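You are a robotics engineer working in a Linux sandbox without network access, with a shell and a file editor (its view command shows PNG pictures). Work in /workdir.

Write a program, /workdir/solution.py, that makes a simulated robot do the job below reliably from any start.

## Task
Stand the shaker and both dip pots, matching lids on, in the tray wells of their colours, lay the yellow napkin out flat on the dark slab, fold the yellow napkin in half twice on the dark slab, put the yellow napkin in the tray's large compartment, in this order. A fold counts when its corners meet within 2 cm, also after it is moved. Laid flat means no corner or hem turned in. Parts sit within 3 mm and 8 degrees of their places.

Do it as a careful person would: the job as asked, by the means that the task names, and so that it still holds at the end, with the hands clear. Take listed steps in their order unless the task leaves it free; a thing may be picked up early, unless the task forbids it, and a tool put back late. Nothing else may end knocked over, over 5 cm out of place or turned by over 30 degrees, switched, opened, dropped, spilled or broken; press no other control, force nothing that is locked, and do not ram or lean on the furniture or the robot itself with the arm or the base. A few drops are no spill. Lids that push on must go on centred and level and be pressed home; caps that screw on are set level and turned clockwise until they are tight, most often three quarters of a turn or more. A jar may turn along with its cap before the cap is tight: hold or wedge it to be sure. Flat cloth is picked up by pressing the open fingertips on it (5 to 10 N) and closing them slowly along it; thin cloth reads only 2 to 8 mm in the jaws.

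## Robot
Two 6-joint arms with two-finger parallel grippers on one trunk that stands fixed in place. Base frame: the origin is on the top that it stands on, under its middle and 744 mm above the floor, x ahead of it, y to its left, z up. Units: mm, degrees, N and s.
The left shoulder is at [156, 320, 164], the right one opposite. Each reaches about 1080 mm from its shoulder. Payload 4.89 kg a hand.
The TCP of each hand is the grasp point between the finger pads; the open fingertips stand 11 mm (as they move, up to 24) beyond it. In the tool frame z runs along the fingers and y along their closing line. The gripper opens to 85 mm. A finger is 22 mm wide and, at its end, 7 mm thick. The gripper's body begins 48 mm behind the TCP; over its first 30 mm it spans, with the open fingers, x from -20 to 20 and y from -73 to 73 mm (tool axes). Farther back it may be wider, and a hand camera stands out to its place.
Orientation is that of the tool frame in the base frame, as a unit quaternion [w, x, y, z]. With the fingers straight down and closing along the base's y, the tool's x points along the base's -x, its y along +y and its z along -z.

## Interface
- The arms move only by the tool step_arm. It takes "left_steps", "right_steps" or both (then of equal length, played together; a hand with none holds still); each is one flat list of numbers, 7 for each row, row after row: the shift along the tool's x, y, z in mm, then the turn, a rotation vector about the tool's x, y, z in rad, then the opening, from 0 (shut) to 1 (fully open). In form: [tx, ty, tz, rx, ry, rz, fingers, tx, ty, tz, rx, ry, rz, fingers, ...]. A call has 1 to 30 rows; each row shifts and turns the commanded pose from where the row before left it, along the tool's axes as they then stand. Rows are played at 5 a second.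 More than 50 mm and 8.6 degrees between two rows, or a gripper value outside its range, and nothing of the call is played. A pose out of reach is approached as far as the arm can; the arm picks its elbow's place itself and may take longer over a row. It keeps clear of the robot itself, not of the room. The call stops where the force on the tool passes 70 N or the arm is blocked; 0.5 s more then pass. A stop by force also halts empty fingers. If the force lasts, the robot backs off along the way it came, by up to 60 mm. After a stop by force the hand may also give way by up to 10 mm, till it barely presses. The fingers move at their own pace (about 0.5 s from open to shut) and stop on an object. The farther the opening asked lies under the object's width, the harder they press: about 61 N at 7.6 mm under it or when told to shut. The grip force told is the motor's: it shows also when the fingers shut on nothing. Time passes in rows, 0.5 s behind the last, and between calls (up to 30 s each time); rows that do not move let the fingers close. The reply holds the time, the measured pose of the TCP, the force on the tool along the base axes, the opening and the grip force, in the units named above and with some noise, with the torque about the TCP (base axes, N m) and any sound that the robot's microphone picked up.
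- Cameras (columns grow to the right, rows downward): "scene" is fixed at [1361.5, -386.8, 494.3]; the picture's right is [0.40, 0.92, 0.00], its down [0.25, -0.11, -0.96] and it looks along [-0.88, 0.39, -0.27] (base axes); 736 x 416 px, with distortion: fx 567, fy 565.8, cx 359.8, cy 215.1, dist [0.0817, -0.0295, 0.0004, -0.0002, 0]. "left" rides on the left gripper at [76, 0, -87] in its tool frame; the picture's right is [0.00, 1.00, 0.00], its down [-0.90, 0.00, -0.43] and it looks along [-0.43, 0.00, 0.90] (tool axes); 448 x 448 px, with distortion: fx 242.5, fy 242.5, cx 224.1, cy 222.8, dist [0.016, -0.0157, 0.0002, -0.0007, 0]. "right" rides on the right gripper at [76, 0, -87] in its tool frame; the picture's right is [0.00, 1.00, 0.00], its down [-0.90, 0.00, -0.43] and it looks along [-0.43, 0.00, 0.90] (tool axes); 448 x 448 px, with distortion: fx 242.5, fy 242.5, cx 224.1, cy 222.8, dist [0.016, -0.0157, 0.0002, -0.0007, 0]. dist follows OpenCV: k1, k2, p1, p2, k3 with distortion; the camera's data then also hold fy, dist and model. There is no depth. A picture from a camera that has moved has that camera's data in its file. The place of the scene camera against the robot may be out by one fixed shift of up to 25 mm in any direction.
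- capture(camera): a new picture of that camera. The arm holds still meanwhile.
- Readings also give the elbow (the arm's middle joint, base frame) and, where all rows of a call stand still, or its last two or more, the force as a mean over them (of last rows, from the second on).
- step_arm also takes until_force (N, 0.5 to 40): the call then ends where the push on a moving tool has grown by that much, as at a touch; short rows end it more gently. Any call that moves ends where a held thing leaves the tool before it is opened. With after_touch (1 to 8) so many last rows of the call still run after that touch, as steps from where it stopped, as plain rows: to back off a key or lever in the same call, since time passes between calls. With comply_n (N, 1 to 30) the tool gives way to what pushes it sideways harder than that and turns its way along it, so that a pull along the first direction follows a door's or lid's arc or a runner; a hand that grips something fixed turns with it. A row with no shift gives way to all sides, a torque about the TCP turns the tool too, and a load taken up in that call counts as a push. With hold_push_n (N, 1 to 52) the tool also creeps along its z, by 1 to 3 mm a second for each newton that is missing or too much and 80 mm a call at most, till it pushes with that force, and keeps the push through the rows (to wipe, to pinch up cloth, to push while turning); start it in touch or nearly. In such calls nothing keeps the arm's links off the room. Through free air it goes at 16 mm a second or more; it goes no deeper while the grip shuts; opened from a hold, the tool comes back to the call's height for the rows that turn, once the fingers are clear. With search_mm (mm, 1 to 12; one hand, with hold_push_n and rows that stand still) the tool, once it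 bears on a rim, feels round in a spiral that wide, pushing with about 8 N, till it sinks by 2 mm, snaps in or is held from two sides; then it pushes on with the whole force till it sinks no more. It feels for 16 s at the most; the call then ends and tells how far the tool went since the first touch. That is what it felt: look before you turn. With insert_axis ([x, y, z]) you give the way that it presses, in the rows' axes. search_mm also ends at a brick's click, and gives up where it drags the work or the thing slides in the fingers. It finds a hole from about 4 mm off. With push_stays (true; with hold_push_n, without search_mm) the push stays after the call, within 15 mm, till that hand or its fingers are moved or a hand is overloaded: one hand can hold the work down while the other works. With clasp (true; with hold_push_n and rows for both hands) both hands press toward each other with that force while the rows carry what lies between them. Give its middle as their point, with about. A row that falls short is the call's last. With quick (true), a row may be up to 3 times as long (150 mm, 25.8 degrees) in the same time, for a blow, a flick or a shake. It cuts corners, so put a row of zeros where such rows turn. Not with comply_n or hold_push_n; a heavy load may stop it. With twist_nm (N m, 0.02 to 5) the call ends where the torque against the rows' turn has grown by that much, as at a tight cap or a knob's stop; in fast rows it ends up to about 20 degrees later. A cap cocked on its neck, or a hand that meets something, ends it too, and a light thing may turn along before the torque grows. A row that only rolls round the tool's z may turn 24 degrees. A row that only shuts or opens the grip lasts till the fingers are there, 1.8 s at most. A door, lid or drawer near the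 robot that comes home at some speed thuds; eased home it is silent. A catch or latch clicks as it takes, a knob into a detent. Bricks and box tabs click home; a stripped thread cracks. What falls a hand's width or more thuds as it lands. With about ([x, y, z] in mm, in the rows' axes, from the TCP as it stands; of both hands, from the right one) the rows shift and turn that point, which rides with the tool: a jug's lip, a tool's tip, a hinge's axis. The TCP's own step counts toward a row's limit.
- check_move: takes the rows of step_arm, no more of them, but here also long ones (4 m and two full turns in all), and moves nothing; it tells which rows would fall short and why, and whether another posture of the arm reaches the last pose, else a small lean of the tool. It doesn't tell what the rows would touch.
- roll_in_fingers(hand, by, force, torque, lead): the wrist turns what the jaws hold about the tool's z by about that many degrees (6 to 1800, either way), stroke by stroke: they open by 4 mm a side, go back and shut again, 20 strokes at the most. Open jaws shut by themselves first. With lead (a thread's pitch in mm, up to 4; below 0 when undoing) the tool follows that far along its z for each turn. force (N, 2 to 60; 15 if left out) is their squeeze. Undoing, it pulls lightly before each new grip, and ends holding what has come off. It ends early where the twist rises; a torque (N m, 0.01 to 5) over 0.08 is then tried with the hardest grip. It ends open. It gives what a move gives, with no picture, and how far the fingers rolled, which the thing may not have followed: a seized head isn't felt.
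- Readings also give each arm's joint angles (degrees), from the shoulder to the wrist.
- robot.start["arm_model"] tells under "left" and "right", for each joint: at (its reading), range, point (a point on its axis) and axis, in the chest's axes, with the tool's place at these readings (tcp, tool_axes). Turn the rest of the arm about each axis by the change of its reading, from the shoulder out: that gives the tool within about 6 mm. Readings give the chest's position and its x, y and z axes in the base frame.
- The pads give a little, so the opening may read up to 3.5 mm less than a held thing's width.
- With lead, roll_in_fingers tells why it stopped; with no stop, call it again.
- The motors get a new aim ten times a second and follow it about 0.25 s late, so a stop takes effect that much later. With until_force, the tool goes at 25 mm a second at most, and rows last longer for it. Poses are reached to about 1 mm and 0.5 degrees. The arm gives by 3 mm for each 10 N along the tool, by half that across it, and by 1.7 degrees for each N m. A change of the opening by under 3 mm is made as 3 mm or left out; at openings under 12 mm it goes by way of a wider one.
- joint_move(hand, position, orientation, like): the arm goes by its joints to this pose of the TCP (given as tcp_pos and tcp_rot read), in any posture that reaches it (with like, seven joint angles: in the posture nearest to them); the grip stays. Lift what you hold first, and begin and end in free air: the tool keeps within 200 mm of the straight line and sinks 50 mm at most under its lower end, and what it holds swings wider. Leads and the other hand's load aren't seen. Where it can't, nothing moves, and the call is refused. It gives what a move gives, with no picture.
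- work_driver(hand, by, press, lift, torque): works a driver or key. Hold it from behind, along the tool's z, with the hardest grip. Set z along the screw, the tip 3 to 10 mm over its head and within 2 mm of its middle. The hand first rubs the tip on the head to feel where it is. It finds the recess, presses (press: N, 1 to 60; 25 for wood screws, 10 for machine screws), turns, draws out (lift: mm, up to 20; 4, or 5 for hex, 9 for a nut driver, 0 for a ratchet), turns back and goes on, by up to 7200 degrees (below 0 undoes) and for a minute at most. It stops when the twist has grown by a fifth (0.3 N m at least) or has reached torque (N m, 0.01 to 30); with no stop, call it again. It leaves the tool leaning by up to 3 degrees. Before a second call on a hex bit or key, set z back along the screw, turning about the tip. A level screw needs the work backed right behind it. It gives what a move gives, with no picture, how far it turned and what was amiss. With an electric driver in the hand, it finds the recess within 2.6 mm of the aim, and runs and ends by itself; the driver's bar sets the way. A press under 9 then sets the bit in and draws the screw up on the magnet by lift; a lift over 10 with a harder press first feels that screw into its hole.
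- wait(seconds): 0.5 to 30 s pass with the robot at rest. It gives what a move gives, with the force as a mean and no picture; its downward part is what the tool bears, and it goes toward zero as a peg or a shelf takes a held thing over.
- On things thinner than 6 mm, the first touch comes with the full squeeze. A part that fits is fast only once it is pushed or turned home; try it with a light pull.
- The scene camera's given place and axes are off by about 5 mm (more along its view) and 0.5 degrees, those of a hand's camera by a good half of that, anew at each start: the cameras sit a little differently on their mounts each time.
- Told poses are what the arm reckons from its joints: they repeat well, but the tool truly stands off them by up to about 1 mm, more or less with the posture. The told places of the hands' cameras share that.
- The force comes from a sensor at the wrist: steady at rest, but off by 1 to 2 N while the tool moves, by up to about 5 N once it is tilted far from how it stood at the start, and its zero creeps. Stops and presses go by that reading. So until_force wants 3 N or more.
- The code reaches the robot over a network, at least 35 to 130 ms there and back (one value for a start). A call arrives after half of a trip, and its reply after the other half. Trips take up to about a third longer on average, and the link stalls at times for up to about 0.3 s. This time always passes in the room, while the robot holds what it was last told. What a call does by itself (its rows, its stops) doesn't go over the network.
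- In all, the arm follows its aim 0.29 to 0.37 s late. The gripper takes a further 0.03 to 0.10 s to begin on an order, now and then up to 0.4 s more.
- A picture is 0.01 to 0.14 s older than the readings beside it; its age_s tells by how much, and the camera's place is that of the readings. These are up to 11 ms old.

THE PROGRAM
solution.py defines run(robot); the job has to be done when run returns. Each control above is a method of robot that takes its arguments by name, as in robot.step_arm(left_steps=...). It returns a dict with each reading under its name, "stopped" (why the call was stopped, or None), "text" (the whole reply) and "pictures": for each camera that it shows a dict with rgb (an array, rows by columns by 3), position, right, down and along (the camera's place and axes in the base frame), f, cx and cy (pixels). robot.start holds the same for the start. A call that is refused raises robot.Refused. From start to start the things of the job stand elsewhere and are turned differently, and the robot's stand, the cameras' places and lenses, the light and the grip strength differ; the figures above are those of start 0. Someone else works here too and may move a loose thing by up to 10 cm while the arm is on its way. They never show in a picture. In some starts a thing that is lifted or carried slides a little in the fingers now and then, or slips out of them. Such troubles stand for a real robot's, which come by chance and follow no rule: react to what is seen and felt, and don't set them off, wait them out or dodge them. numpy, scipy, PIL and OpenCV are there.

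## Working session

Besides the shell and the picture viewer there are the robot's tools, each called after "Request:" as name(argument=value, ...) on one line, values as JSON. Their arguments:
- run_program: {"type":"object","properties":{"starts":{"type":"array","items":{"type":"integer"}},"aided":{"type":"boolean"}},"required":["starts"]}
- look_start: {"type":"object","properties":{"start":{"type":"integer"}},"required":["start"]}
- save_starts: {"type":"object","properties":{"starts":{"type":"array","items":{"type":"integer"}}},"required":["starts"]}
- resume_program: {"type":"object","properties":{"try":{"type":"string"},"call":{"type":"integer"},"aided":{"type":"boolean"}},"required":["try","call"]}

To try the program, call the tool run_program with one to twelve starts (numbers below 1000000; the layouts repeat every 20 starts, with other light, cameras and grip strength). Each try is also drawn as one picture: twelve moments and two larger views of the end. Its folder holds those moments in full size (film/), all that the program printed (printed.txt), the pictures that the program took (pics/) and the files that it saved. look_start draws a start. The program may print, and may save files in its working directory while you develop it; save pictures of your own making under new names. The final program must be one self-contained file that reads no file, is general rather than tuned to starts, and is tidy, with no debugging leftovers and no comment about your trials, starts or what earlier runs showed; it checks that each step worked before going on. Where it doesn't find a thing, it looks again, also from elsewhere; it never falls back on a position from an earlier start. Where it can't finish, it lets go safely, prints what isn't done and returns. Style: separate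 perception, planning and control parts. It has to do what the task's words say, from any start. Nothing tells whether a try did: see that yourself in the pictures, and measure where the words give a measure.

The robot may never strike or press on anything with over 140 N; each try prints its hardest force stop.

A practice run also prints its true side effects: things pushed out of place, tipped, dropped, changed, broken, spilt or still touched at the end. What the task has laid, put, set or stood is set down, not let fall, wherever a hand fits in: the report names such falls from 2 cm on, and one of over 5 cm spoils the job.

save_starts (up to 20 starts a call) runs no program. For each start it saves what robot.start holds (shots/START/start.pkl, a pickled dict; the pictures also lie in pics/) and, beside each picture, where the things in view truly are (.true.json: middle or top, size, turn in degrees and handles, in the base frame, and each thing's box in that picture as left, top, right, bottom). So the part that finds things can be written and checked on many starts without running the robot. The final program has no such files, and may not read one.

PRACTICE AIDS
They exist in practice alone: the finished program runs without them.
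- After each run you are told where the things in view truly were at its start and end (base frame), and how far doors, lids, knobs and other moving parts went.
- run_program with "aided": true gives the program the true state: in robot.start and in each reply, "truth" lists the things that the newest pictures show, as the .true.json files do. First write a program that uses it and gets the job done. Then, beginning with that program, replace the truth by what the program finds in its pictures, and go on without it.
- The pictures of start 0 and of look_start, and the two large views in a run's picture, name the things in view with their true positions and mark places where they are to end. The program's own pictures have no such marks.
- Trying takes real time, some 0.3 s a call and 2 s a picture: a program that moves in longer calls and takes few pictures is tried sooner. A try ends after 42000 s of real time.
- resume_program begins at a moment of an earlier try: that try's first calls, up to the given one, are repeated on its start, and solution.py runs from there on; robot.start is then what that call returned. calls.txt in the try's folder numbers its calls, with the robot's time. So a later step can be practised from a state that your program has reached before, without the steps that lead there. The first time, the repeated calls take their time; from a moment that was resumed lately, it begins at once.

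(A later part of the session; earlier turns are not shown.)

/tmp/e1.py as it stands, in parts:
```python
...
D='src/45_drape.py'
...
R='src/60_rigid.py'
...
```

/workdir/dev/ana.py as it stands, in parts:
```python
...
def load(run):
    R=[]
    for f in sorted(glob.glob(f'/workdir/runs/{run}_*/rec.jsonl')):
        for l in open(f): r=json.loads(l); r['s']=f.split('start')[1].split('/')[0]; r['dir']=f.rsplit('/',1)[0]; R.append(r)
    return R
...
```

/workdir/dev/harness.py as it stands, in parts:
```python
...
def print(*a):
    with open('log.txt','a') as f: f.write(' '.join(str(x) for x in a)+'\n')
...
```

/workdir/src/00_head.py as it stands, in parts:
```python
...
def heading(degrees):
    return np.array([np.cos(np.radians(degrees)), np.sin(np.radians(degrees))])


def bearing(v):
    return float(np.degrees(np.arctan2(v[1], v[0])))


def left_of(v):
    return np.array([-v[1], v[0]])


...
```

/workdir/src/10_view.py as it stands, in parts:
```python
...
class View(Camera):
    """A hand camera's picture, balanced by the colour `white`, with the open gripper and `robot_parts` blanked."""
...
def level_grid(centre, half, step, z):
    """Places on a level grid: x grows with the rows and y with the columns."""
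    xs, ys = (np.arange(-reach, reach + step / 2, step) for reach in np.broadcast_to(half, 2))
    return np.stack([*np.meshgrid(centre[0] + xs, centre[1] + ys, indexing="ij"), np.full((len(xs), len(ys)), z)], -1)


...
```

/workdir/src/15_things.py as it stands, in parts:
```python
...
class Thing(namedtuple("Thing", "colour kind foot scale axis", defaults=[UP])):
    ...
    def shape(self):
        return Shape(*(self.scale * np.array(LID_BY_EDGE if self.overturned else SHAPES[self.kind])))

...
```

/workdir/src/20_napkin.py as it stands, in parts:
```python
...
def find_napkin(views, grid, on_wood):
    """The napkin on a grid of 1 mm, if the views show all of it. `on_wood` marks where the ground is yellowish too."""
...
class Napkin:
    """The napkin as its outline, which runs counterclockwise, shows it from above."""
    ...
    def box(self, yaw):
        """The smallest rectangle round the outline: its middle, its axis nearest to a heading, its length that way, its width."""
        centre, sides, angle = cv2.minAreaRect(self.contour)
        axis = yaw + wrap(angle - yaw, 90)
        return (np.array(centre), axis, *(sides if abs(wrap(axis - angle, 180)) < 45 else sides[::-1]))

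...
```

Request:
run_program(starts=[11080,11223,11124,11268,11169,11070,11211,11112,11254,11156,11057,11198])

```text
start 11080: the program ran to its end; ended at 1499 s after 610 calls; force stops 0; side effects: none; picture: runs/049_start11080/film.png
truly, at the start (base frame, mm): bamboo tasting tray middle [371.0, 497.0, 5.0], turned -59.0 degrees; salsa pot middle [-82.0, -144.0, 16.0], turned 50.0 degrees; salsa pot lid middle [80.0, -99.0, 8.0], turned -134.0 degrees; guacamole pot middle [105.0, -299.0, 16.0], turned -128.0 degrees; guacamole pot lid middle [194.0, -242.0, 8.0], turned -53.0 degrees; pepper shaker middle [-87.0, 60.0, 24.0], turned -142.0 degrees; yellow napkin middle [242.0, 128.0, 1.0], its own corners [[304.0, 209.0, -3.0], [441.0, 174.0, -4.0], [328.0, 133.0, -2.0], [105.0, 13.0, -3.0]], 43% lying open; dark slab top [222.0, 125.0, -4.0], turned -122.0 degrees; tray's large compartment top [335.0, 476.0, 1.0], turned -59.0 degrees
truly, at the end (base frame, mm): bamboo tasting tray middle [371.0, 497.0, 5.0], turned -60.0 degrees; salsa pot middle [430.0, 616.0, 21.0], turned 16.0 degrees; salsa pot lid middle [430.0, 616.0, 47.0], turned -144.0 degrees; guacamole pot middle [505.0, 490.0, 21.0], turned 78.0 degrees; guacamole pot lid middle [505.0, 488.0, 47.0], turned 85.0 degrees; pepper shaker middle [467.0, 553.0, 30.0], turned -153.0 degrees; yellow napkin middle [330.0, 475.0, 6.0], its own corners [[307.0, 373.0, 4.0], [305.0, 368.0, 3.0], [308.0, 371.0, 2.0], [307.0, 375.0, 8.0]], 25% lying open; dark slab top [222.0, 125.0, -4.0], turned -122.0 degrees; tray's large compartment top [335.0, 476.0, 1.0], turned -60.0 degrees
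Trouble: no arm reaches both the grey shaker and its place.
Trouble: a move stopped in row 2 (left hand): the held thing left the tool; the commanded pose is now the measured one.
Done.

start 11223: the program ran to its end; ended at 1239 s after 558 calls; force stops 0; side effects: none; picture: runs/049_start11223/film.png
truly, at the start (base frame, mm): bamboo tasting tray middle [333.0, 427.0, 7.0], turned 81.0 degrees; salsa pot middle [157.0, -190.0, 18.0], turned -175.0 degrees; salsa pot lid middle [303.0, -175.0, 10.0], turned 78.0 degrees; guacamole pot middle [440.0, -232.0, 18.0], turned -1.0 degrees; guacamole pot lid middle [411.0, -432.0, 10.0], turned 34.0 degrees; pepper shaker middle [313.0, -323.0, 28.0], turned 124.0 degrees; yellow napkin middle [249.0, 75.0, 1.0], its own corners [[246.0, 177.0, -3.0], [375.0, 235.0, -4.0], [313.0, 133.0, -1.0], [217.0, -102.0, -3.0]], 44% lying open; dark slab top [300.0, 54.0, -4.0], turned -93.0 degrees; tray's large compartment top [380.0, 419.0, 2.0], turned 81.0 degrees
truly, at the end (base frame, mm): bamboo tasting tray middle [333.0, 427.0, 7.0], turned 81.0 degrees; salsa pot middle [196.0, 367.0, 25.0], turned 135.0 degrees; salsa pot lid middle [196.0, 368.0, 54.0], turned -2.0 degrees; guacamole pot middle [224.0, 529.0, 25.0], turned -51.0 degrees; guacamole pot lid middle [224.0, 529.0, 54.0], turned -116.0 degrees; pepper shaker middle [209.0, 446.0, 34.0], turned 74.0 degrees; yellow napkin middle [383.0, 409.0, 5.0], its own corners [[444.0, 322.0, 3.0], [449.0, 322.0, 5.0], [440.0, 324.0, 13.0], [450.0, 326.0, 3.0]], 25% lying open; dark slab top [300.0, 54.0, -4.0], turned -93.0 degrees; tray's large compartment top [380.0, 419.0, 2.0], turned 81.0 degrees
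Trouble: the fingers didn't get round the red pot.
Done.

start 11124: the program ran to its end; ended at 913 s after 441 calls; force stops 0; side effects: none; picture: runs/049_start11124/film.png
truly, at the start (base frame, mm): bamboo tasting tray middle [379.0, 457.0, 5.0], turned 152.0 degrees; salsa pot middle [67.0, -159.0, 17.0], turned -101.0 degrees; salsa pot lid middle [173.0, -348.0, 9.0], turned -137.0 degrees; guacamole pot middle [434.0, -200.0, 17.0], turned -57.0 degrees; guacamole pot lid middle [344.0, -374.0, 9.0], turned 150.0 degrees; pepper shaker middle [221.0, -188.0, 26.0], turned -128.0 degrees; yellow napkin middle [263.0, 79.0, 1.0], its own corners [[279.0, 180.0, -4.0], [415.0, 213.0, -4.0], [336.0, 127.0, -2.0], [199.0, -89.0, -4.0]], 43% lying open; dark slab top [307.0, 65.0, -5.0], turned -96.0 degrees; tray's large compartment top [400.0, 498.0, 1.0], turned 152.0 degrees
truly, at the end (base frame, mm): bamboo tasting tray middle [378.0, 456.0, 5.0], turned 152.0 degrees; salsa pot middle [392.0, 310.0, 23.0], turned 129.0 degrees; salsa pot lid middle [392.0, 309.0, 51.0], turned 152.0 degrees; guacamole pot middle [250.0, 384.0, 23.0], turned -125.0 degrees; guacamole pot lid middle [249.0, 383.0, 51.0], turned 110.0 degrees; pepper shaker middle [320.0, 348.0, 32.0], turned -98.0 degrees; yellow napkin middle [387.0, 482.0, 4.0], its own corners [[281.0, 451.0, 2.0], [279.0, 458.0, 2.0], [290.0, 442.0, 7.0], [285.0, 445.0, 6.0]], 27% lying open; dark slab top [307.0, 65.0, -5.0], turned -96.0 degrees; tray's large compartment top [399.0, 496.0, 1.0], turned 152.0 degrees
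Trouble: the fingers didn't get round the grey shaker.
Done.

start 11268: the program ran to its end; ended at 1124 s after 538 calls; force stops 0; side effects: none; picture: runs/049_start11268/film.png
truly, at the start (base frame, mm): bamboo tasting tray middle [325.0, 463.0, 6.0], turned 74.0 degrees; salsa pot middle [343.0, -161.0, 17.0], turned 150.0 degrees; salsa pot lid middle [449.0, -137.0, 9.0], turned -31.0 degrees; guacamole pot middle [418.0, -297.0, 17.0], turned -87.0 degrees; guacamole pot lid middle [231.0, -295.0, 9.0], turned 124.0 degrees; pepper shaker middle [242.0, -121.0, 26.0], turned -90.0 degrees; yellow napkin middle [215.0, 146.0, 1.0], its own corners [[201.0, 247.0, -3.0], [324.0, 317.0, -4.0], [272.0, 211.0, -2.0], [199.0, -32.0, -3.0]], 43% lying open; dark slab top [298.0, 112.0, -4.0], turned -92.0 degrees; tray's large compartment top [368.0, 451.0, 2.0], turned 74.0 degrees
truly, at the end (base frame, mm): bamboo tasting tray middle [324.0, 463.0, 6.0], turned 74.0 degrees; salsa pot middle [189.0, 421.0, 23.0], turned 161.0 degrees; salsa pot lid middle [189.0, 420.0, 50.0], turned -1.0 degrees; guacamole pot middle [232.0, 569.0, 23.0], turned 140.0 degrees; guacamole pot lid middle [232.0, 569.0, 50.0], turned 164.0 degrees; pepper shaker middle [211.0, 495.0, 32.0], turned -170.0 degrees; yellow napkin middle [372.0, 444.0, 4.0], its own corners [[326.0, 544.0, 3.0], [323.0, 539.0, 4.0], [325.0, 537.0, 7.0], [316.0, 539.0, 2.0]], 26% lying open; dark slab top [298.0, 112.0, -4.0], turned -92.0 degrees; tray's large compartment top [367.0, 451.0, 2.0], turned 74.0 degrees
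Trouble: the fingers didn't get round the green pot.
Done.

start 11169: the program ran to its end; ended at 1040 s after 488 calls; force stops 0; side effects: none; picture: runs/049_start11169/film.png
truly, at the start (base frame, mm): bamboo tasting tray middle [323.0, 432.0, 1.0], turned -102.0 degrees; salsa pot middle [409.0, -265.0, 12.0], turned -143.0 degrees; salsa pot lid middle [321.0, -407.0, 4.0], turned 134.0 degrees; guacamole pot middle [431.0, -389.0, 12.0], turned 157.0 degrees; guacamole pot lid middle [156.0, -314.0, 4.0], turned 41.0 degrees; pepper shaker middle [313.0, -288.0, 21.0], turned 127.0 degrees; yellow napkin middle [323.0, 13.0, -4.0], its own corners [[328.0, 116.0, -9.0], [461.0, 162.0, -9.0], [391.0, 68.0, -7.0], [277.0, -161.0, -8.0]], 43% lying open; dark slab top [313.0, 25.0, -10.0], turned -96.0 degrees; tray's large compartment top [278.0, 441.0, -3.0], turned -102.0 degrees
truly, at the end (base frame, mm): bamboo tasting tray middle [323.0, 429.0, 1.0], turned -102.0 degrees; salsa pot middle [457.0, 481.0, 18.0], turned -173.0 degrees; salsa pot lid middle [458.0, 480.0, 46.0], turned 70.0 degrees; guacamole pot middle [425.0, 327.0, 18.0], turned 129.0 degrees; guacamole pot lid middle [424.0, 329.0, 46.0], turned -69.0 degrees; pepper shaker middle [440.0, 404.0, 27.0], turned 45.0 degrees; yellow napkin middle [274.0, 438.0, 0.0], its own corners [[182.0, 380.0, -1.0], [181.0, 374.0, -3.0], [198.0, 364.0, 3.0], [194.0, 366.0, 2.0]], 27% lying open; dark slab top [313.0, 25.0, -10.0], turned -96.0 degrees; tray's large compartment top [278.0, 438.0, -3.0], turned -102.0 degrees
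Trouble: the fingers didn't get round the grey shaker.
Trouble: a move stopped in row 24 (right hand): the held thing left the tool; the commanded pose is now the measured one.
Done.

start 11070: the program ran to its end; ended at 796 s after 347 calls; force stops 0; side effects: none; picture: runs/049_start11070/film.png
truly, at the start (base frame, mm): bamboo tasting tray middle [306.0, 363.0, 6.0], turned -110.0 degrees; salsa pot middle [397.0, -259.0, 17.0], turned 119.0 degrees; salsa pot lid middle [184.0, -294.0, 10.0], turned 80.0 degrees; guacamole pot middle [274.0, -501.0, 17.0], turned -17.0 degrees; guacamole pot lid middle [94.0, -301.0, 10.0], turned 21.0 degrees; pepper shaker middle [197.0, -217.0, 25.0], turned -144.0 degrees; yellow napkin middle [241.0, 12.0, 2.0], its own corners [[254.0, 113.0, -2.0], [391.0, 150.0, -3.0], [313.0, 59.0, 0.0], [179.0, -157.0, -2.0]], 43% lying open; dark slab top [268.0, 3.0, -3.0], turned -99.0 degrees; tray's large compartment top [266.0, 377.0, 3.0], turned -110.0 degrees
truly, at the end (base frame, mm): bamboo tasting tray middle [306.0, 363.0, 6.0], turned -110.0 degrees; salsa pot middle [436.0, 394.0, 23.0], turned 98.0 degrees; salsa pot lid middle [437.0, 394.0, 49.0], turned -140.0 degrees; guacamole pot middle [386.0, 255.0, 23.0], turned -76.0 degrees; guacamole pot lid middle [386.0, 254.0, 49.0], turned -139.0 degrees; pepper shaker middle [410.0, 324.0, 31.0], turned -178.0 degrees; yellow napkin middle [263.0, 379.0, 5.0], its own corners [[168.0, 331.0, 4.0], [165.0, 332.0, 3.0], [176.0, 324.0, 16.0], [167.0, 329.0, 10.0]], 26% lying open; dark slab top [268.0, 3.0, -3.0], turned -99.0 degrees; tray's large compartment top [267.0, 377.0, 3.0], turned -110.0 degrees
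Done.

start 11211: the program ran to its end; ended at 765 s after 351 calls; force stops 0; side effects: none; picture: runs/049_start11211/film.png
truly, at the start (base frame, mm): bamboo tasting tray middle [334.0, 465.0, 5.0], turned 174.0 degrees; salsa pot middle [438.0, -195.0, 16.0], turned 172.0 degrees; salsa pot lid middle [189.0, -321.0, 9.0], turned 140.0 degrees; guacamole pot middle [287.0, -283.0, 16.0], turned 73.0 degrees; guacamole pot lid middle [249.0, -433.0, 9.0], turned 157.0 degrees; pepper shaker middle [76.0, -198.0, 25.0], turned 138.0 degrees; yellow napkin middle [251.0, 64.0, 1.0], its own corners [[278.0, 162.0, -3.0], [419.0, 180.0, -4.0], [329.0, 101.0, -2.0], [168.0, -95.0, -3.0]], 43% lying open; dark slab top [282.0, 66.0, -5.0], turned -95.0 degrees; tray's large compartment top [339.0, 507.0, 1.0], turned 174.0 degrees
truly, at the end (base frame, mm): bamboo tasting tray middle [334.0, 465.0, 5.0], turned 174.0 degrees; salsa pot middle [396.0, 343.0, 22.0], turned -48.0 degrees; salsa pot lid middle [395.0, 343.0, 48.0], turned 90.0 degrees; guacamole pot middle [247.0, 361.0, 22.0], turned 73.0 degrees; guacamole pot lid middle [246.0, 361.0, 48.0], turned 97.0 degrees; pepper shaker middle [323.0, 352.0, 30.0], turned 107.0 degrees; yellow napkin middle [332.0, 513.0, 5.0], its own corners [[425.0, 566.0, 3.0], [416.0, 585.0, 5.0], [422.0, 568.0, 13.0], [423.0, 574.0, 3.0]], 26% lying open; dark slab top [282.0, 66.0, -5.0], turned -95.0 degrees; tray's large compartment top [339.0, 507.0, 1.0], turned 174.0 degrees
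Done.

start 11112: the program ran to its end; ended at 820 s after 373 calls; force stops 0; side effects: none; picture: runs/049_start11112/film.png
truly, at the start (base frame, mm): bamboo tasting tray middle [336.0, 546.0, 2.0], turned -148.0 degrees; salsa pot middle [465.0, -173.0, 13.0], turned 68.0 degrees; salsa pot lid middle [124.0, -119.0, 6.0], turned 42.0 degrees; guacamole pot middle [268.0, -163.0, 13.0], turned -88.0 degrees; guacamole pot lid middle [370.0, -119.0, 6.0], turned 81.0 degrees; pepper shaker middle [114.0, -239.0, 22.0], turned 132.0 degrees; yellow napkin middle [297.0, 162.0, -2.0], its own corners [[301.0, 264.0, -6.0], [434.0, 312.0, -7.0], [365.0, 216.0, -5.0], [252.0, -12.0, -6.0]], 44% lying open; dark slab top [312.0, 144.0, -8.0], turned -92.0 degrees; tray's large compartment top [312.0, 583.0, -2.0], turned -148.0 degrees
truly, at the end (base frame, mm): bamboo tasting tray middle [336.0, 547.0, 2.0], turned -147.0 degrees; salsa pot middle [463.0, 490.0, 19.0], turned 38.0 degrees; salsa pot lid middle [464.0, 490.0, 46.0], turned 53.0 degrees; guacamole pot middle [334.0, 409.0, 19.0], turned -157.0 degrees; guacamole pot lid middle [334.0, 408.0, 46.0], turned 71.0 degrees; pepper shaker middle [399.0, 449.0, 28.0], turned 112.0 degrees; yellow napkin middle [317.0, 584.0, 2.0], its own corners [[340.0, 690.0, -1.0], [340.0, 688.0, 5.0], [335.0, 685.0, 4.0], [344.0, 682.0, 9.0]], 26% lying open; dark slab top [312.0, 144.0, -8.0], turned -92.0 degrees; tray's large compartment top [313.0, 583.0, -2.0], turned -147.0 degrees
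Done.

start 11254: the program ran to its end; ended at 922 s after 424 calls; force stops 0; side effects: none; picture: runs/049_start11254/film.png
truly, at the start (base frame, mm): bamboo tasting tray middle [341.0, 461.0, 9.0], turned -35.0 degrees; salsa pot middle [297.0, -421.0, 19.0], turned -149.0 degrees; salsa pot lid middle [479.0, -225.0, 12.0], turned 147.0 degrees; guacamole pot middle [411.0, -441.0, 19.0], turned 160.0 degrees; guacamole pot lid middle [418.0, -335.0, 12.0], turned -110.0 degrees; pepper shaker middle [95.0, -279.0, 27.0], turned -41.0 degrees; yellow napkin middle [295.0, 32.0, 5.0], its own corners [[286.0, 133.0, 1.0], [412.0, 199.0, 0.0], [356.0, 94.0, 2.0], [270.0, -146.0, 1.0]], 44% lying open; dark slab top [331.0, 31.0, -1.0], turned -96.0 degrees; tray's large compartment top [316.0, 428.0, 5.0], turned -35.0 degrees
truly, at the end (base frame, mm): bamboo tasting tray middle [341.0, 462.0, 9.0], turned -35.0 degrees; salsa pot middle [345.0, 593.0, 25.0], turned 70.0 degrees; salsa pot lid middle [344.0, 594.0, 50.0], turned 44.0 degrees; guacamole pot middle [463.0, 510.0, 25.0], turned 37.0 degrees; guacamole pot lid middle [462.0, 511.0, 50.0], turned 150.0 degrees; pepper shaker middle [404.0, 551.0, 33.0], turned 157.0 degrees; yellow napkin middle [320.0, 435.0, 7.0], its own corners [[302.0, 546.0, 6.0], [302.0, 541.0, 7.0], [300.0, 539.0, 8.0], [305.0, 538.0, 8.0]], 26% lying open; dark slab top [331.0, 31.0, -1.0], turned -96.0 degrees; tray's large compartment top [317.0, 428.0, 5.0], turned -35.0 degrees
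Trouble: the fingers didn't get round the red pot.
Done.

start 11156: the program ran to its end; ended at 870 s after 402 calls; force stops 0; side effects: none; picture: runs/049_start11156/film.png
truly, at the start (base frame, mm): bamboo tasting tray middle [216.0, 193.0, 7.0], turned -89.0 degrees; salsa pot middle [224.0, -494.0, 19.0], turned 10.0 degrees; salsa pot lid middle [-4.0, -259.0, 11.0], turned 55.0 degrees; guacamole pot middle [274.0, -637.0, 19.0], turned -171.0 degrees; guacamole pot lid middle [379.0, -445.0, 11.0], turned -37.0 degrees; pepper shaker middle [208.0, -389.0, 28.0], turned -48.0 degrees; yellow napkin middle [255.0, -134.0, 2.0], its own corners [[266.0, -33.0, -2.0], [401.0, 8.0, -3.0], [326.0, -85.0, -1.0], [198.0, -305.0, -2.0]], 43% lying open; dark slab top [261.0, -138.0, -3.0], turned -93.0 degrees; tray's large compartment top [169.0, 193.0, 3.0], turned -89.0 degrees; wooden rolling pin middle [-54.0, -961.0, 177.0], turned -85.0 degrees
truly, at the end (base frame, mm): bamboo tasting tray middle [216.0, 194.0, 7.0], turned -89.0 degrees; salsa pot middle [337.0, 276.0, 25.0], turned -70.0 degrees; salsa pot lid middle [337.0, 275.0, 54.0], turned -175.0 degrees; guacamole pot middle [339.0, 114.0, 25.0], turned -171.0 degrees; guacamole pot lid middle [339.0, 113.0, 54.0], turned -18.0 degrees; pepper shaker middle [338.0, 196.0, 34.0], turned -109.0 degrees; yellow napkin middle [164.0, 198.0, 6.0], its own corners [[87.0, 118.0, 6.0], [91.0, 117.0, 6.0], [90.0, 124.0, 3.0], [95.0, 119.0, 7.0]], 26% lying open; dark slab top [261.0, -138.0, -3.0], turned -93.0 degrees; tray's large compartment top [169.0, 193.0, 3.0], turned -89.0 degrees
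Done.

start 11057: the program ran to its end; ended at 812 s after 390 calls; force stops 0; side effects: none; picture: runs/049_start11057/film.png
truly, at the start (base frame, mm): bamboo tasting tray middle [309.0, 522.0, 10.0], turned -163.0 degrees; salsa pot middle [453.0, -132.0, 22.0], turned 13.0 degrees; salsa pot lid middle [322.0, -253.0, 14.0], turned -34.0 degrees; guacamole pot middle [422.0, -266.0, 22.0], turned 103.0 degrees; guacamole pot lid middle [316.0, -126.0, 14.0], turned -119.0 degrees; pepper shaker middle [215.0, -125.0, 32.0], turned 0.0 degrees; yellow napkin middle [300.0, 144.0, 5.0], its own corners [[304.0, 246.0, 1.0], [436.0, 295.0, 0.0], [368.0, 197.0, 2.0], [252.0, -30.0, 1.0]], 43% lying open; dark slab top [324.0, 117.0, 0.0], turned -93.0 degrees; tray's large compartment top [295.0, 567.0, 6.0], turned -163.0 degrees
truly, at the end (base frame, mm): bamboo tasting tray middle [309.0, 522.0, 10.0], turned -163.0 degrees; salsa pot middle [425.0, 427.0, 29.0], turned 14.0 degrees; salsa pot lid middle [425.0, 427.0, 58.0], turned -44.0 degrees; guacamole pot middle [268.0, 378.0, 29.0], turned -4.0 degrees; guacamole pot lid middle [268.0, 378.0, 58.0], turned -49.0 degrees; pepper shaker middle [346.0, 403.0, 38.0], turned -100.0 degrees; yellow napkin middle [292.0, 569.0, 11.0], its own corners [[336.0, 671.0, 7.0], [336.0, 669.0, 11.0], [327.0, 668.0, 9.0], [334.0, 663.0, 13.0]], 25% lying open; dark slab top [324.0, 117.0, 0.0], turned -93.0 degrees; tray's large compartment top [295.0, 567.0, 6.0], turned -163.0 degrees
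Done.

start 11198: the program ran to its end; ended at 842 s after 397 calls; force stops 0; side effects: none; picture: runs/049_start11198/film.png
truly, at the start (base frame, mm): bamboo tasting tray middle [356.0, 391.0, 1.0], turned 94.0 degrees; salsa pot middle [229.0, -448.0, 11.0], turned 121.0 degrees; salsa pot lid middle [183.0, -323.0, 4.0], turned 97.0 degrees; guacamole pot middle [460.0, -287.0, 11.0], turned 51.0 degrees; guacamole pot lid middle [235.0, -241.0, 4.0], turned 2.0 degrees; pepper shaker middle [342.0, -363.0, 20.0], turned -177.0 degrees; yellow napkin middle [294.0, 39.0, -4.0], its own corners [[299.0, 141.0, -8.0], [431.0, 189.0, -9.0], [362.0, 92.0, -7.0], [245.0, -135.0, -8.0]], 43% lying open; dark slab top [318.0, 12.0, -9.0], turned -93.0 degrees; tray's large compartment top [400.0, 395.0, -3.0], turned 94.0 degrees
truly, at the end (base frame, mm): bamboo tasting tray middle [356.0, 393.0, 1.0], turned 94.0 degrees; salsa pot middle [245.0, 310.0, 17.0], turned 40.0 degrees; salsa pot lid middle [244.0, 311.0, 45.0], turned 17.0 degrees; guacamole pot middle [236.0, 462.0, 17.0], turned 11.0 degrees; guacamole pot lid middle [236.0, 462.0, 45.0], turned -48.0 degrees; pepper shaker middle [240.0, 384.0, 26.0], turned 62.0 degrees; yellow napkin middle [393.0, 394.0, 1.0], its own corners [[326.0, 307.0, 0.0], [327.0, 304.0, -3.0], [345.0, 305.0, 7.0], [328.0, 307.0, 4.0]], 26% lying open; dark slab top [318.0, 12.0, -9.0], turned -93.0 degrees; tray's large compartment top [399.0, 396.0, -3.0], turned 94.0 degrees
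Done.
```

```bash
cd /workdir && cat dev/raw2.py; ls runs/049_start11124 runs/049_start11124/pics | tail -22 | tr '\n' ' '; python3 dev/raw2.py 049 '11124|11169|11211|11198|11070' 6 0.75 185
```

```text
"""ortho crops round the napkin in un-aided runs: raw2.py RUN startre n scale half"""
import sys,json,glob,re; sys.path.insert(0,'dev'); from data import *
globals().update(src())
a=sys.argv; n=int(a[3]); sc=float(a[4]); half=float(a[5]); rows=[]
for d in sorted(glob.glob('runs/%s_*'%a[1])):
    if not re.search(a[2],d.split('start')[1]): continue
    fs=[f for f in sorted(glob.glob(d+'/pics/*.png'),key=lambda f:int(os.path.basename(f).split('_')[0])) if 'scene' not in f]
    ims=[]
    for f in fs[::-1]:
        j=json.load(open(f[:-3]+'json')); j['rgb']=cv2.imread(f)[...,::-1]; v=View(j)
        g=level_grid((300,200),560,4,0); c=np.nan_to_num(v.colours(g)); r,gr,b=np.moveaxis(tone(c),-1,0)
        gold=(gr-b)*(r-gr>-0.04)*(r-gr<0.8*(gr-b)); m=np.uint8(gold>max(0.6,0.76*np.sort(gold,axis=None)[-500]))
        k,l,st,ce=cv2.connectedComponentsWithStats(m)
        if k<2 or st[1:,4].max()<900: continue
        cen=g[l==1+st[1:,4].argmax()].mean(0)
        g=level_grid((0,0),half,1/sc,0)@turn(UP,-95).T+[cen[0],cen[1],0]
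        ims.append(label(np.nan_to_num(v.colours(g)).clip(0,255).astype(np.uint8),d[-5:]+' '+os.path.basename(f)[:-4]))
        if len(ims)==n: break
    rows+=ims[::-1]
mont(rows,n if len(a)<7 else int(a[6]))
457_left.json 457_left.png 459_right.json 459_right.png 461_right.json 461_right.png 463_right.json 463_right.png 465_left.json 465_left.png 467_left.json 467_left.png 470_left.json 470_left.png 472_left.json 472_left.png 474_right.json 474_right.png 493_left.json 493_left.png 495_left.json 495_left.png 
```

View /tmp/m.png

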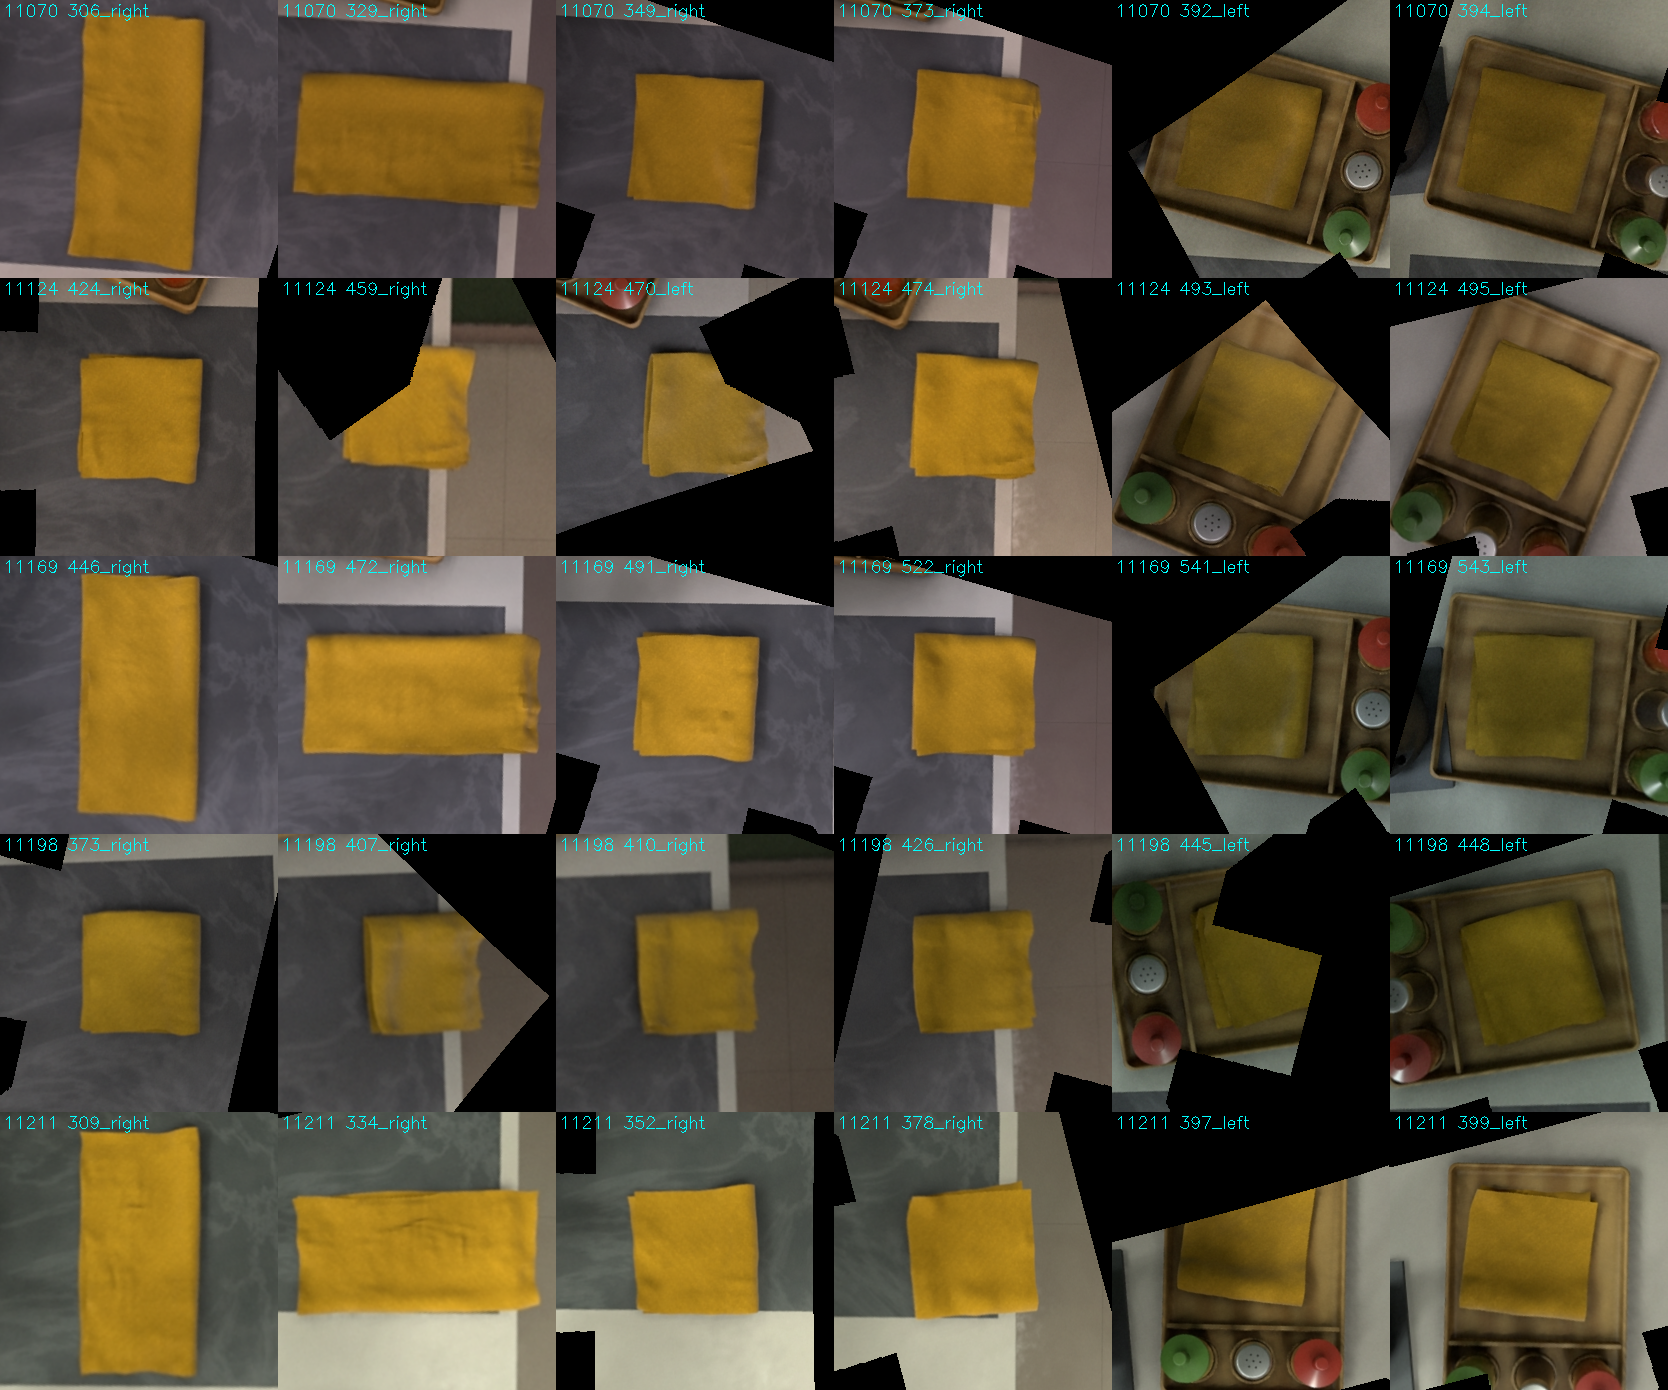

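```bash
cd /workdir && cat > dev/an43.py <<'E'
"""pair offsets in the napkin's frame (u: fold 2's way, v: fold 1's way) by stage"""
import sys,glob,json
exec(''.join(open(f).read() for f in sorted(glob.glob('/workdir/src/*.py'))))
np.set_printoptions(linewidth=220,suppress=True,precision=1)
def frame(r,C,chir):
    n=Napkin(np.array(r['outline'])); d=C.mean(0)[:2]-n.centre; u=heading(n.box(bearing(d)-45*chir)[1]); return np.array([[*u,0],[*(chir*left_of(u)),0],[0,0,1]]).T
L=[]
for run in [a for a in sys.argv[1:] if a[0]!='-']:
  for d in sorted(glob.glob('/workdir/runs/%s_*'%run)):
    try: R=[json.loads(l) for l in open(d+'/rec.jsonl')]
    except: continue
    T=[r['tag'] for r in R]
    for i in range(len(R)-4):
        if T[i:i+5]!=['f1','a','f2','b','in'] or len(R[i+2]['holds'])<2: continue
        f1,a,f2,b,st=R[i:i+5]; mv=lambda r:np.linalg.norm(np.array(r['C1'])-r['C0'],axis=1)>150
        m1,m2=mv(f1),mv(f2)
        try: o=[np.flatnonzero((m1==p)&(m2==q))[0] for p,q in((0,0),(1,0),(1,1),(0,1))]
        except: continue
        C=[np.array(r['C1'])[o] for r in(f1,a,f2,b,st)]
        if np.linalg.norm(C[2]-np.roll(C[2],1,0),axis=1).max()>35: continue
        chir=np.sign((C[2].mean(0)[:2]-np.mean(f2['outline'],0))@left_of(-heading(f2['slab'][1])))
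        Ms=[frame(r,c,chir) for r,c in zip((f2,b,st),C[2:])]; v=-heading(f1['box'][1]); M0=np.array([[*(-chir*left_of(v)),0],[*v,0],[0,0,1]]).T
        X=[c@M for c,M in zip(C,[M0,Ms[0],*Ms])]
        P=np.array([[x[1]-x[0],(x[2]-x[3])*[(-1,1)[k>1],1,1],x[2]-x[1],x[3]-x[0]] for k,x in enumerate(X)]); P[:2,2:,0]=0
        L.append(dict(name=d[-4:],P=P,R=R[i:i+5],X=X,M=Ms[0],chir=chir))
P=np.array([l['P'] for l in L])
if __name__=='__main__':
  print(len(P))
  for k,s in enumerate(('f1','a','f2','b','in')): print('%-3s'%s,' | '.join(n+' '+' '.join('%5.1f±%.1f'%(m,q) for m,q in zip(P[:,k,j].mean(0),P[:,k,j].std(0))) for j,n in enumerate(('low','up','inner','outer'))))
  for k,s in ((3,'b-f2'),(4,'in-f2')): D=P[:,k]-P[:,2]; print(s,' | '.join(n+' '+' '.join('%5.1f±%.1f'%(m,q) for m,q in zip(D[:,j].mean(0),D[:,j].std(0))) for j,n in enumerate(('low','up','inner','outer'))))
  if '-v' in sys.argv:
    for l in L: print(l['name'],'L%d'%l['R'][2]['leans'][1],' | '.join(' '.join('%d,%d'%tuple(p[:2]) for p in l['P'][k]) for k in(1,2,3,4)))
E
python3 dev/an43.py 047 048 -v; python3 dev/an43.py 048;  python3 dev/an43.py 041 042 043 044 046
```

```text
21
f1  low  -1.0±2.7  -0.9±5.3   7.5±3.3 | up  -2.9±3.8   0.1±5.6   2.1±2.2 | inner   0.0±0.0   1.4±5.1  -4.7±4.4 | outer   0.0±0.0   0.4±4.0   0.7±1.5
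a   low  -1.0±2.6  -0.9±5.3   7.2±3.4 | up  -0.1±3.6  -0.0±4.6   6.5±5.0 | inner   0.0±0.0   2.8±7.4 -12.0±5.4 | outer   0.0±0.0   2.0±9.6 -11.4±3.9
f2  low   0.5±3.3  -0.4±5.4   2.3±2.2 | up   3.3±2.7  -1.5±3.2  -2.0±2.7 | inner  -0.6±6.3   1.5±4.4   1.4±1.4 | outer  -3.3±5.1   2.6±4.5   5.8±2.9
b   low   0.5±3.4   1.3±4.6   5.4±4.3 | up   5.2±3.5  -2.6±3.6  -2.0±3.6 | inner  -0.4±6.1   1.8±4.7   1.3±1.5 | outer  -5.1±5.7   5.7±3.8   8.8±4.8
in  low  -0.6±2.5  -1.2±4.1   3.8±2.8 | up   5.8±3.5  -1.3±3.0  -2.7±2.8 | inner  -1.3±6.6  -0.5±4.8   1.4±1.6 | outer  -7.6±6.8  -0.3±4.6   7.9±2.6
b-f2 low   0.1±0.5   1.7±2.6   3.1±4.0 | up   1.9±2.4  -1.0±1.6   0.0±1.7 | inner   0.2±1.4   0.3±0.6  -0.1±2.0 | outer  -1.7±2.4   3.1±3.3   3.0±4.1
in-f2 low  -1.1±2.6  -0.8±2.4   1.5±2.5 | up   2.5±2.1   0.3±1.8  -0.7±1.6 | inner  -0.7±1.7  -1.9±1.6   0.0±0.9 | outer  -4.3±3.7  -3.0±3.5   2.1±3.6
6025 L10 -2,5 1,-2 0,1 0,9 | 0,6 2,-3 -3,1 -7,11 | -1,7 6,-4 -2,1 -11,12 | 0,2 5,-4 -3,-2 -8,4
6075 L0 -1,-2 1,-6 0,0 0,4 | -1,-1 3,-5 -4,-1 -10,2 | -1,-2 4,-5 -3,-1 -10,1 | -1,-6 5,-2 -5,-3 -12,-7
6092 L10 -3,5 0,-2 0,5 0,12 | -3,6 1,-3 -3,0 -9,9 | -3,7 2,-3 -3,0 -10,10 | -5,2 1,-3 -5,-2 -12,3
6110 L0 0,-9 -5,5 0,0 0,-13 | 5,-10 9,0 -4,9 -9,0 | 4,-4 9,-1 -4,10 -9,7 | 1,-6 12,-3 -8,8 -19,5
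6131 L-10 -4,3 -2,4 0,2 0,1 | -1,3 1,2 2,2 0,3 | -1,3 4,1 3,2 -2,4 | -1,4 4,2 3,0 -3,1
6159 L25 0,-1 4,3 0,5 0,0 | -1,-1 2,2 -1,2 -5,0 | 0,0 4,2 -1,3 -7,0 | 0,-2 5,2 -4,2 -9,-2
6167 L25 1,-2 4,6 0,-4 0,-12 | 1,-2 2,1 -2,0 -3,-3 | 3,-1 4,1 -4,0 -5,-2 | 0,-5 8,3 -2,1 -11,-7
6189 L40 -1,5 3,-2 0,-10 0,-2 | 0,5 2,0 0,0 -3,6 | 0,5 5,-2 0,0 -6,8 | 0,2 4,0 0,1 -5,4
6214 L25 0,-1 0,-6 0,-6 0,0 | 1,0 2,-7 -4,0 -5,7 | 0,0 2,-7 -4,0 -6,7 | -3,0 5,-4 -2,-3 -11,1
6222 L25 -2,-1 4,-2 0,-6 0,-5 | -1,0 1,0 0,0 -4,0 | -2,0 1,-1 0,1 -4,1 | -3,-1 4,1 -3,-2 -10,-4
6260 L-10 1,-13 -6,5 0,12 0,-6 | 3,-11 3,0 -12,12 -11,0 | 4,-8 3,0 -12,13 -11,5 | 0,-8 5,0 -12,9 -17,0
6285 L10 0,7 2,-3 0,1 0,11 | 0,8 4,-6 4,-2 0,11 | 1,7 7,-6 2,-2 -3,11 | -1,4 6,-4 3,-2 -4,7
6321 L40 -3,0 4,-2 0,10 0,12 | 5,0 2,-2 -2,-1 0,0 | 6,0 7,-5 -1,-1 -2,4 | 1,0 6,-4 -2,-4 -7,0
6376 L-10 -4,0 0,1 0,0 0,0 | -4,0 3,0 6,2 -1,2 | -3,8 4,1 6,3 -1,10 | 0,0 1,3 5,1 5,-1
6427 L25 6,-10 -4,2 0,7 0,-5 | 8,-10 3,-3 -9,8 -4,1 | 9,-6 4,-3 -10,9 -5,6 | 2,-7 5,-2 -11,7 -14,2
6475 L0 -4,-3 -2,1 0,-9 0,-15 | -2,-3 11,-3 16,-7 2,-7 | -1,3 14,-8 13,-7 -2,4 | -2,0 15,-1 16,-11 -1,-10
6542 L-10 -3,-1 4,-6 0,4 0,9 | -3,-1 1,-4 1,0 -4,2 | -4,-2 4,-3 1,0 -7,0 | -5,-3 7,-1 1,-3 -11,-5
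6599 L10 0,-2 -2,3 0,2 0,-3 | 1,-3 1,1 -3,6 -4,1 | 0,0 1,0 -3,7 -4,7 | 0,-1 1,0 -5,2 -6,1
6636 L-10 -1,3 -1,2 0,16 0,17 | 0,4 0,1 9,1 9,4 | 1,4 -2,1 12,0 15,3 | 0,2 2,1 11,0 9,1
6653 L0 -1,4 -6,7 0,15 0,13 | 0,4 -1,3 4,-1 5,0 | 0,5 2,0 4,-1 0,4 | 0,2 0,1 0,-2 0,-1
6686 L25 1,-4 -1,-7 0,9 0,12 | 3,-2 3,-6 -3,0 -2,3 | 3,-1 12,-10 0,-2 -7,7 | 5,-3 10,-7 0,-4 -4,-1
11
f1  low  -0.7±3.3  -1.8±6.0   7.8±3.4 | up  -3.6±4.2  -0.1±5.6   2.1±2.4 | inner   0.0±0.0   1.7±5.7  -5.3±4.9 | outer   0.0±0.0   0.0±3.9   0.5±1.5
a   low  -0.8±3.1  -1.8±5.9   7.7±3.3 | up  -1.3±3.7   0.3±4.5   6.4±4.8 | inner   0.0±0.0   6.4±7.3 -12.5±5.8 | outer   0.0±0.0   4.3±10.3 -11.1±4.1
f2  low   1.3±3.8  -1.5±5.8   3.4±2.6 | up   3.4±3.1  -1.7±3.2  -1.8±2.2 | inner   1.1±8.1   1.4±5.4   1.3±1.4 | outer  -1.0±5.5   1.7±4.2   6.5±2.7
b   low   1.5±3.9   1.2±5.2   7.5±4.0 | up   5.6±4.5  -3.1±4.0  -1.5±2.1 | inner   1.2±7.7   1.7±5.8   1.5±1.4 | outer  -2.8±6.7   6.0±3.1  10.5±4.3
in  low   0.1±2.8  -1.4±4.1   3.7±2.9 | up   5.8±4.1  -1.6±3.0  -2.5±3.0 | inner   0.6±8.2  -0.8±5.7   1.3±1.7 | outer  -5.0±7.6  -0.5±4.4   7.5±2.3
b-f2 low   0.1±0.4   2.7±2.8   4.2±4.5 | up   2.2±3.1  -1.4±2.1   0.4±1.5 | inner   0.1±1.8   0.2±0.7   0.2±2.2 | outer  -1.9±3.0   4.3±3.6   4.0±4.8
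in-f2 low  -1.2±2.9   0.1±2.2   0.4±1.5 | up   2.4±2.4   0.2±1.9  -0.7±1.1 | inner  -0.5±1.8  -2.2±1.6   0.0±0.6 | outer  -4.1±4.2  -2.2±2.7   1.1±1.9
56
f1  low  -2.5±3.6   1.8±5.3   4.5±3.6 | up  -2.8±3.4   1.1±5.0   3.0±2.8 | inner   0.0±0.0   0.4±4.1  -1.6±4.9 | outer   0.0±0.0   1.1±4.9  -0.1±2.2
a   low  -2.7±3.5   2.2±5.3   4.7±3.5 | up   1.4±4.3  -0.0±4.1   7.4±4.6 | inner   0.0±0.0  -1.2±10.9  -9.2±6.3 | outer   0.0±0.0   1.0±12.2 -11.9±6.1
f2  low  -1.6±3.9   2.2±5.3   1.6±1.6 | up   4.1±4.6  -1.6±4.3  -3.6±4.0 | inner   4.5±6.7  -0.9±5.0   0.9±2.2 | outer  -1.3±5.6   3.0±6.7   6.1±4.2
b   low  -1.6±4.2   3.3±4.7   3.7±3.6 | up   5.8±4.4  -3.0±4.9  -3.5±4.7 | inner   3.5±6.3  -0.4±4.8   2.0±3.2 | outer  -3.9±5.5   5.9±7.1   9.2±5.9
in  low  -1.7±15.6  -3.3±31.9   2.9±3.1 | up   5.1±5.0  -0.4±4.2  -3.7±4.4 | inner   5.3±16.2   2.1±29.9   1.8±4.4 | outer  -1.6±6.8  -0.7±7.5   8.4±5.8
b-f2 low   0.1±0.9   1.1±2.1   2.1±3.2 | up   1.7±2.1  -1.3±2.2   0.2±2.0 | inner  -1.0±1.9   0.5±1.7   1.1±2.4 | outer  -2.6±2.6   2.9±3.2   3.0±3.9
in-f2 low  -0.1±15.4  -5.4±33.0   1.3±2.8 | up   1.0±3.5   1.2±2.8  -0.0±2.3 | inner   0.8±14.0   3.0±29.7   0.9±3.5 | outer  -0.3±5.1  -3.7±7.2   2.3±4.6
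```

```bash
cd /workdir && ls runs/049_start11124; cat > dev/an44.py <<'E'
"""un-aided: final corner offsets in the napkin's frame, from a file of 'start corners' lines"""
import sys,json,glob,re; sys.path.insert(0,'dev'); from data import *
globals().update(src()); A=[]
for l in open(sys.argv[2]):
    s,C=l.split(None,1); C=np.array(eval(C),float); d='runs/%s_start%s'%(sys.argv[1],s)
    f=sorted(glob.glob(d+'/pics/*.png'),key=lambda f:int(os.path.basename(f).split('_')[0]))[-1]
    j=json.load(open(f[:-3]+'json')); j['rgb']=cv2.imread(f)[...,::-1]; g=level_grid(C.mean(0)[:2],250,1,C[:,2].mean()); n=find_napkin([View(j)],g,np.ones(g.shape[:2],bool))
    chir=-1 if int(s)%20 in(7,15,16,19) else 1
    if len(sys.argv)>3 and s in sys.argv[3]: chir=-chir
    D=np.linalg.norm(C-np.roll(C,1,0),axis=1).max(); D2=np.linalg.norm((C-np.roll(C,1,0))[:,:2],axis=1).max()
    if n is None: print(s,'%.1f %.1f'%(D,D2)); continue
    dd=C.mean(0)[:2]-n.centre; u=heading(n.box(bearing(dd)-45*chir)[1]); X=C@np.array([[*u,0],[*(chir*left_of(u)),0],[0,0,1]]).T
    o=max(([(i+k*w)%4 for k in range(4)] for i in range(4) for w in(1,-1)),key=lambda o:X[o,2]@[-3,-1,1,3]); x=X[o]; P=np.array([x[1]-x[0],x[2]-x[3],x[2]-x[1],x[3]-x[0]]); A.append(P)
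    print(s,'%.1f %.1f'%(D,D2),*['%s %d,%d,%d'%(n,*np.round(p)) for n,p in zip(('low','up','inner','outer'),P)])
print(np.mean(A,0).round(1).tolist(),np.std(A,0).round(1).tolist())
E
cat > dev/c049.txt <<'E'
11080 [[307,373,4],[305,368,3],[308,371,2],[307,375,8]]
11223 [[444,322,3],[449,322,5],[440,324,13],[450,326,3]]
11124 [[281,451,2],[279,458,2],[290,442,7],[285,445,6]]
11268 [[326,544,3],[323,539,4],[325,537,7],[316,539,2]]
11169 [[182,380,-1],[181,374,-3],[198,364,3],[194,366,2]]
11070 [[168,331,4],[165,332,3],[176,324,16],[167,329,10]]
11211 [[425,566,3],[416,585,5],[422,568,13],[423,574,3]]
11112 [[340,690,-1],[340,688,5],[335,685,4],[344,682,9]]
11254 [[302,546,6],[302,541,7],[300,539,8],[305,538,8]]
11156 [[87,118,6],[91,117,6],[90,124,3],[95,119,7]]
11057 [[336,671,7],[336,669,11],[327,668,9],[334,663,13]]
11198 [[326,307,0],[327,304,-3],[345,305,7],[328,307,4]]
E
python3 dev/an44.py 049 dev/c049.txt 11211
```

```text
calls.txt
film
film.png
pics
printed.txt
solution.py
11080 7.3 5.4 low 4,1,1 up 1,2,-4 inner -4,-3,1 outer -1,-4,6
11223 14.3 10.2 low 5,-5,0 up 1,9,-8 inner -1,5,2 outer 3,-10,10
11124 20.0 19.4 low -5,5,0 up 6,0,-1 inner -6,3,4 outer -18,8,5
11268 11.2 11.2 low 7,-8,1 up 1,2,-3 inner -6,2,1 outer 0,-9,5
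11169 20.6 19.7 low 0,-6,2 up 4,-1,-1 inner -14,12,3 outer -18,7,6
11070 18.8 13.6 low -3,0,1 up 10,-2,-6 inner 0,2,6 outer -13,4,13
11211 21.1 21.0 low -7,4,0 up 16,-9,-8 inner 17,-13,2 outer -6,0,10
11112 13.4 9.5 low -1,-2,6 up -6,8,-5 inner -6,0,-1 outer -1,-9,10
11254 8.8 8.5 low -4,-3,1 up -2,5,0 inner -3,1,1 outer -5,-7,2
11156 8.1 8.1 low 7,-1,3 up 1,8,-1 inner -1,4,0 outer 5,-5,4
11057 10.2 9.1 low -1,-2,4 up -4,8,-4 inner -9,3,-2 outer -5,-6,6
11198 20.6 18.0 low 0,-3,3 up 16,-5,-3 inner -2,0,4 outer -18,2,10
[[0.1, -1.7, 1.8], [3.7, 2.0, -3.7], [-2.8, 1.4, 1.8], [-6.4, -2.3, 7.2]] [[4.6, 3.7, 1.8], [6.8, 5.5, 2.6], [7.0, 5.5, 2.2], [8.0, 6.2, 3.1]]
```

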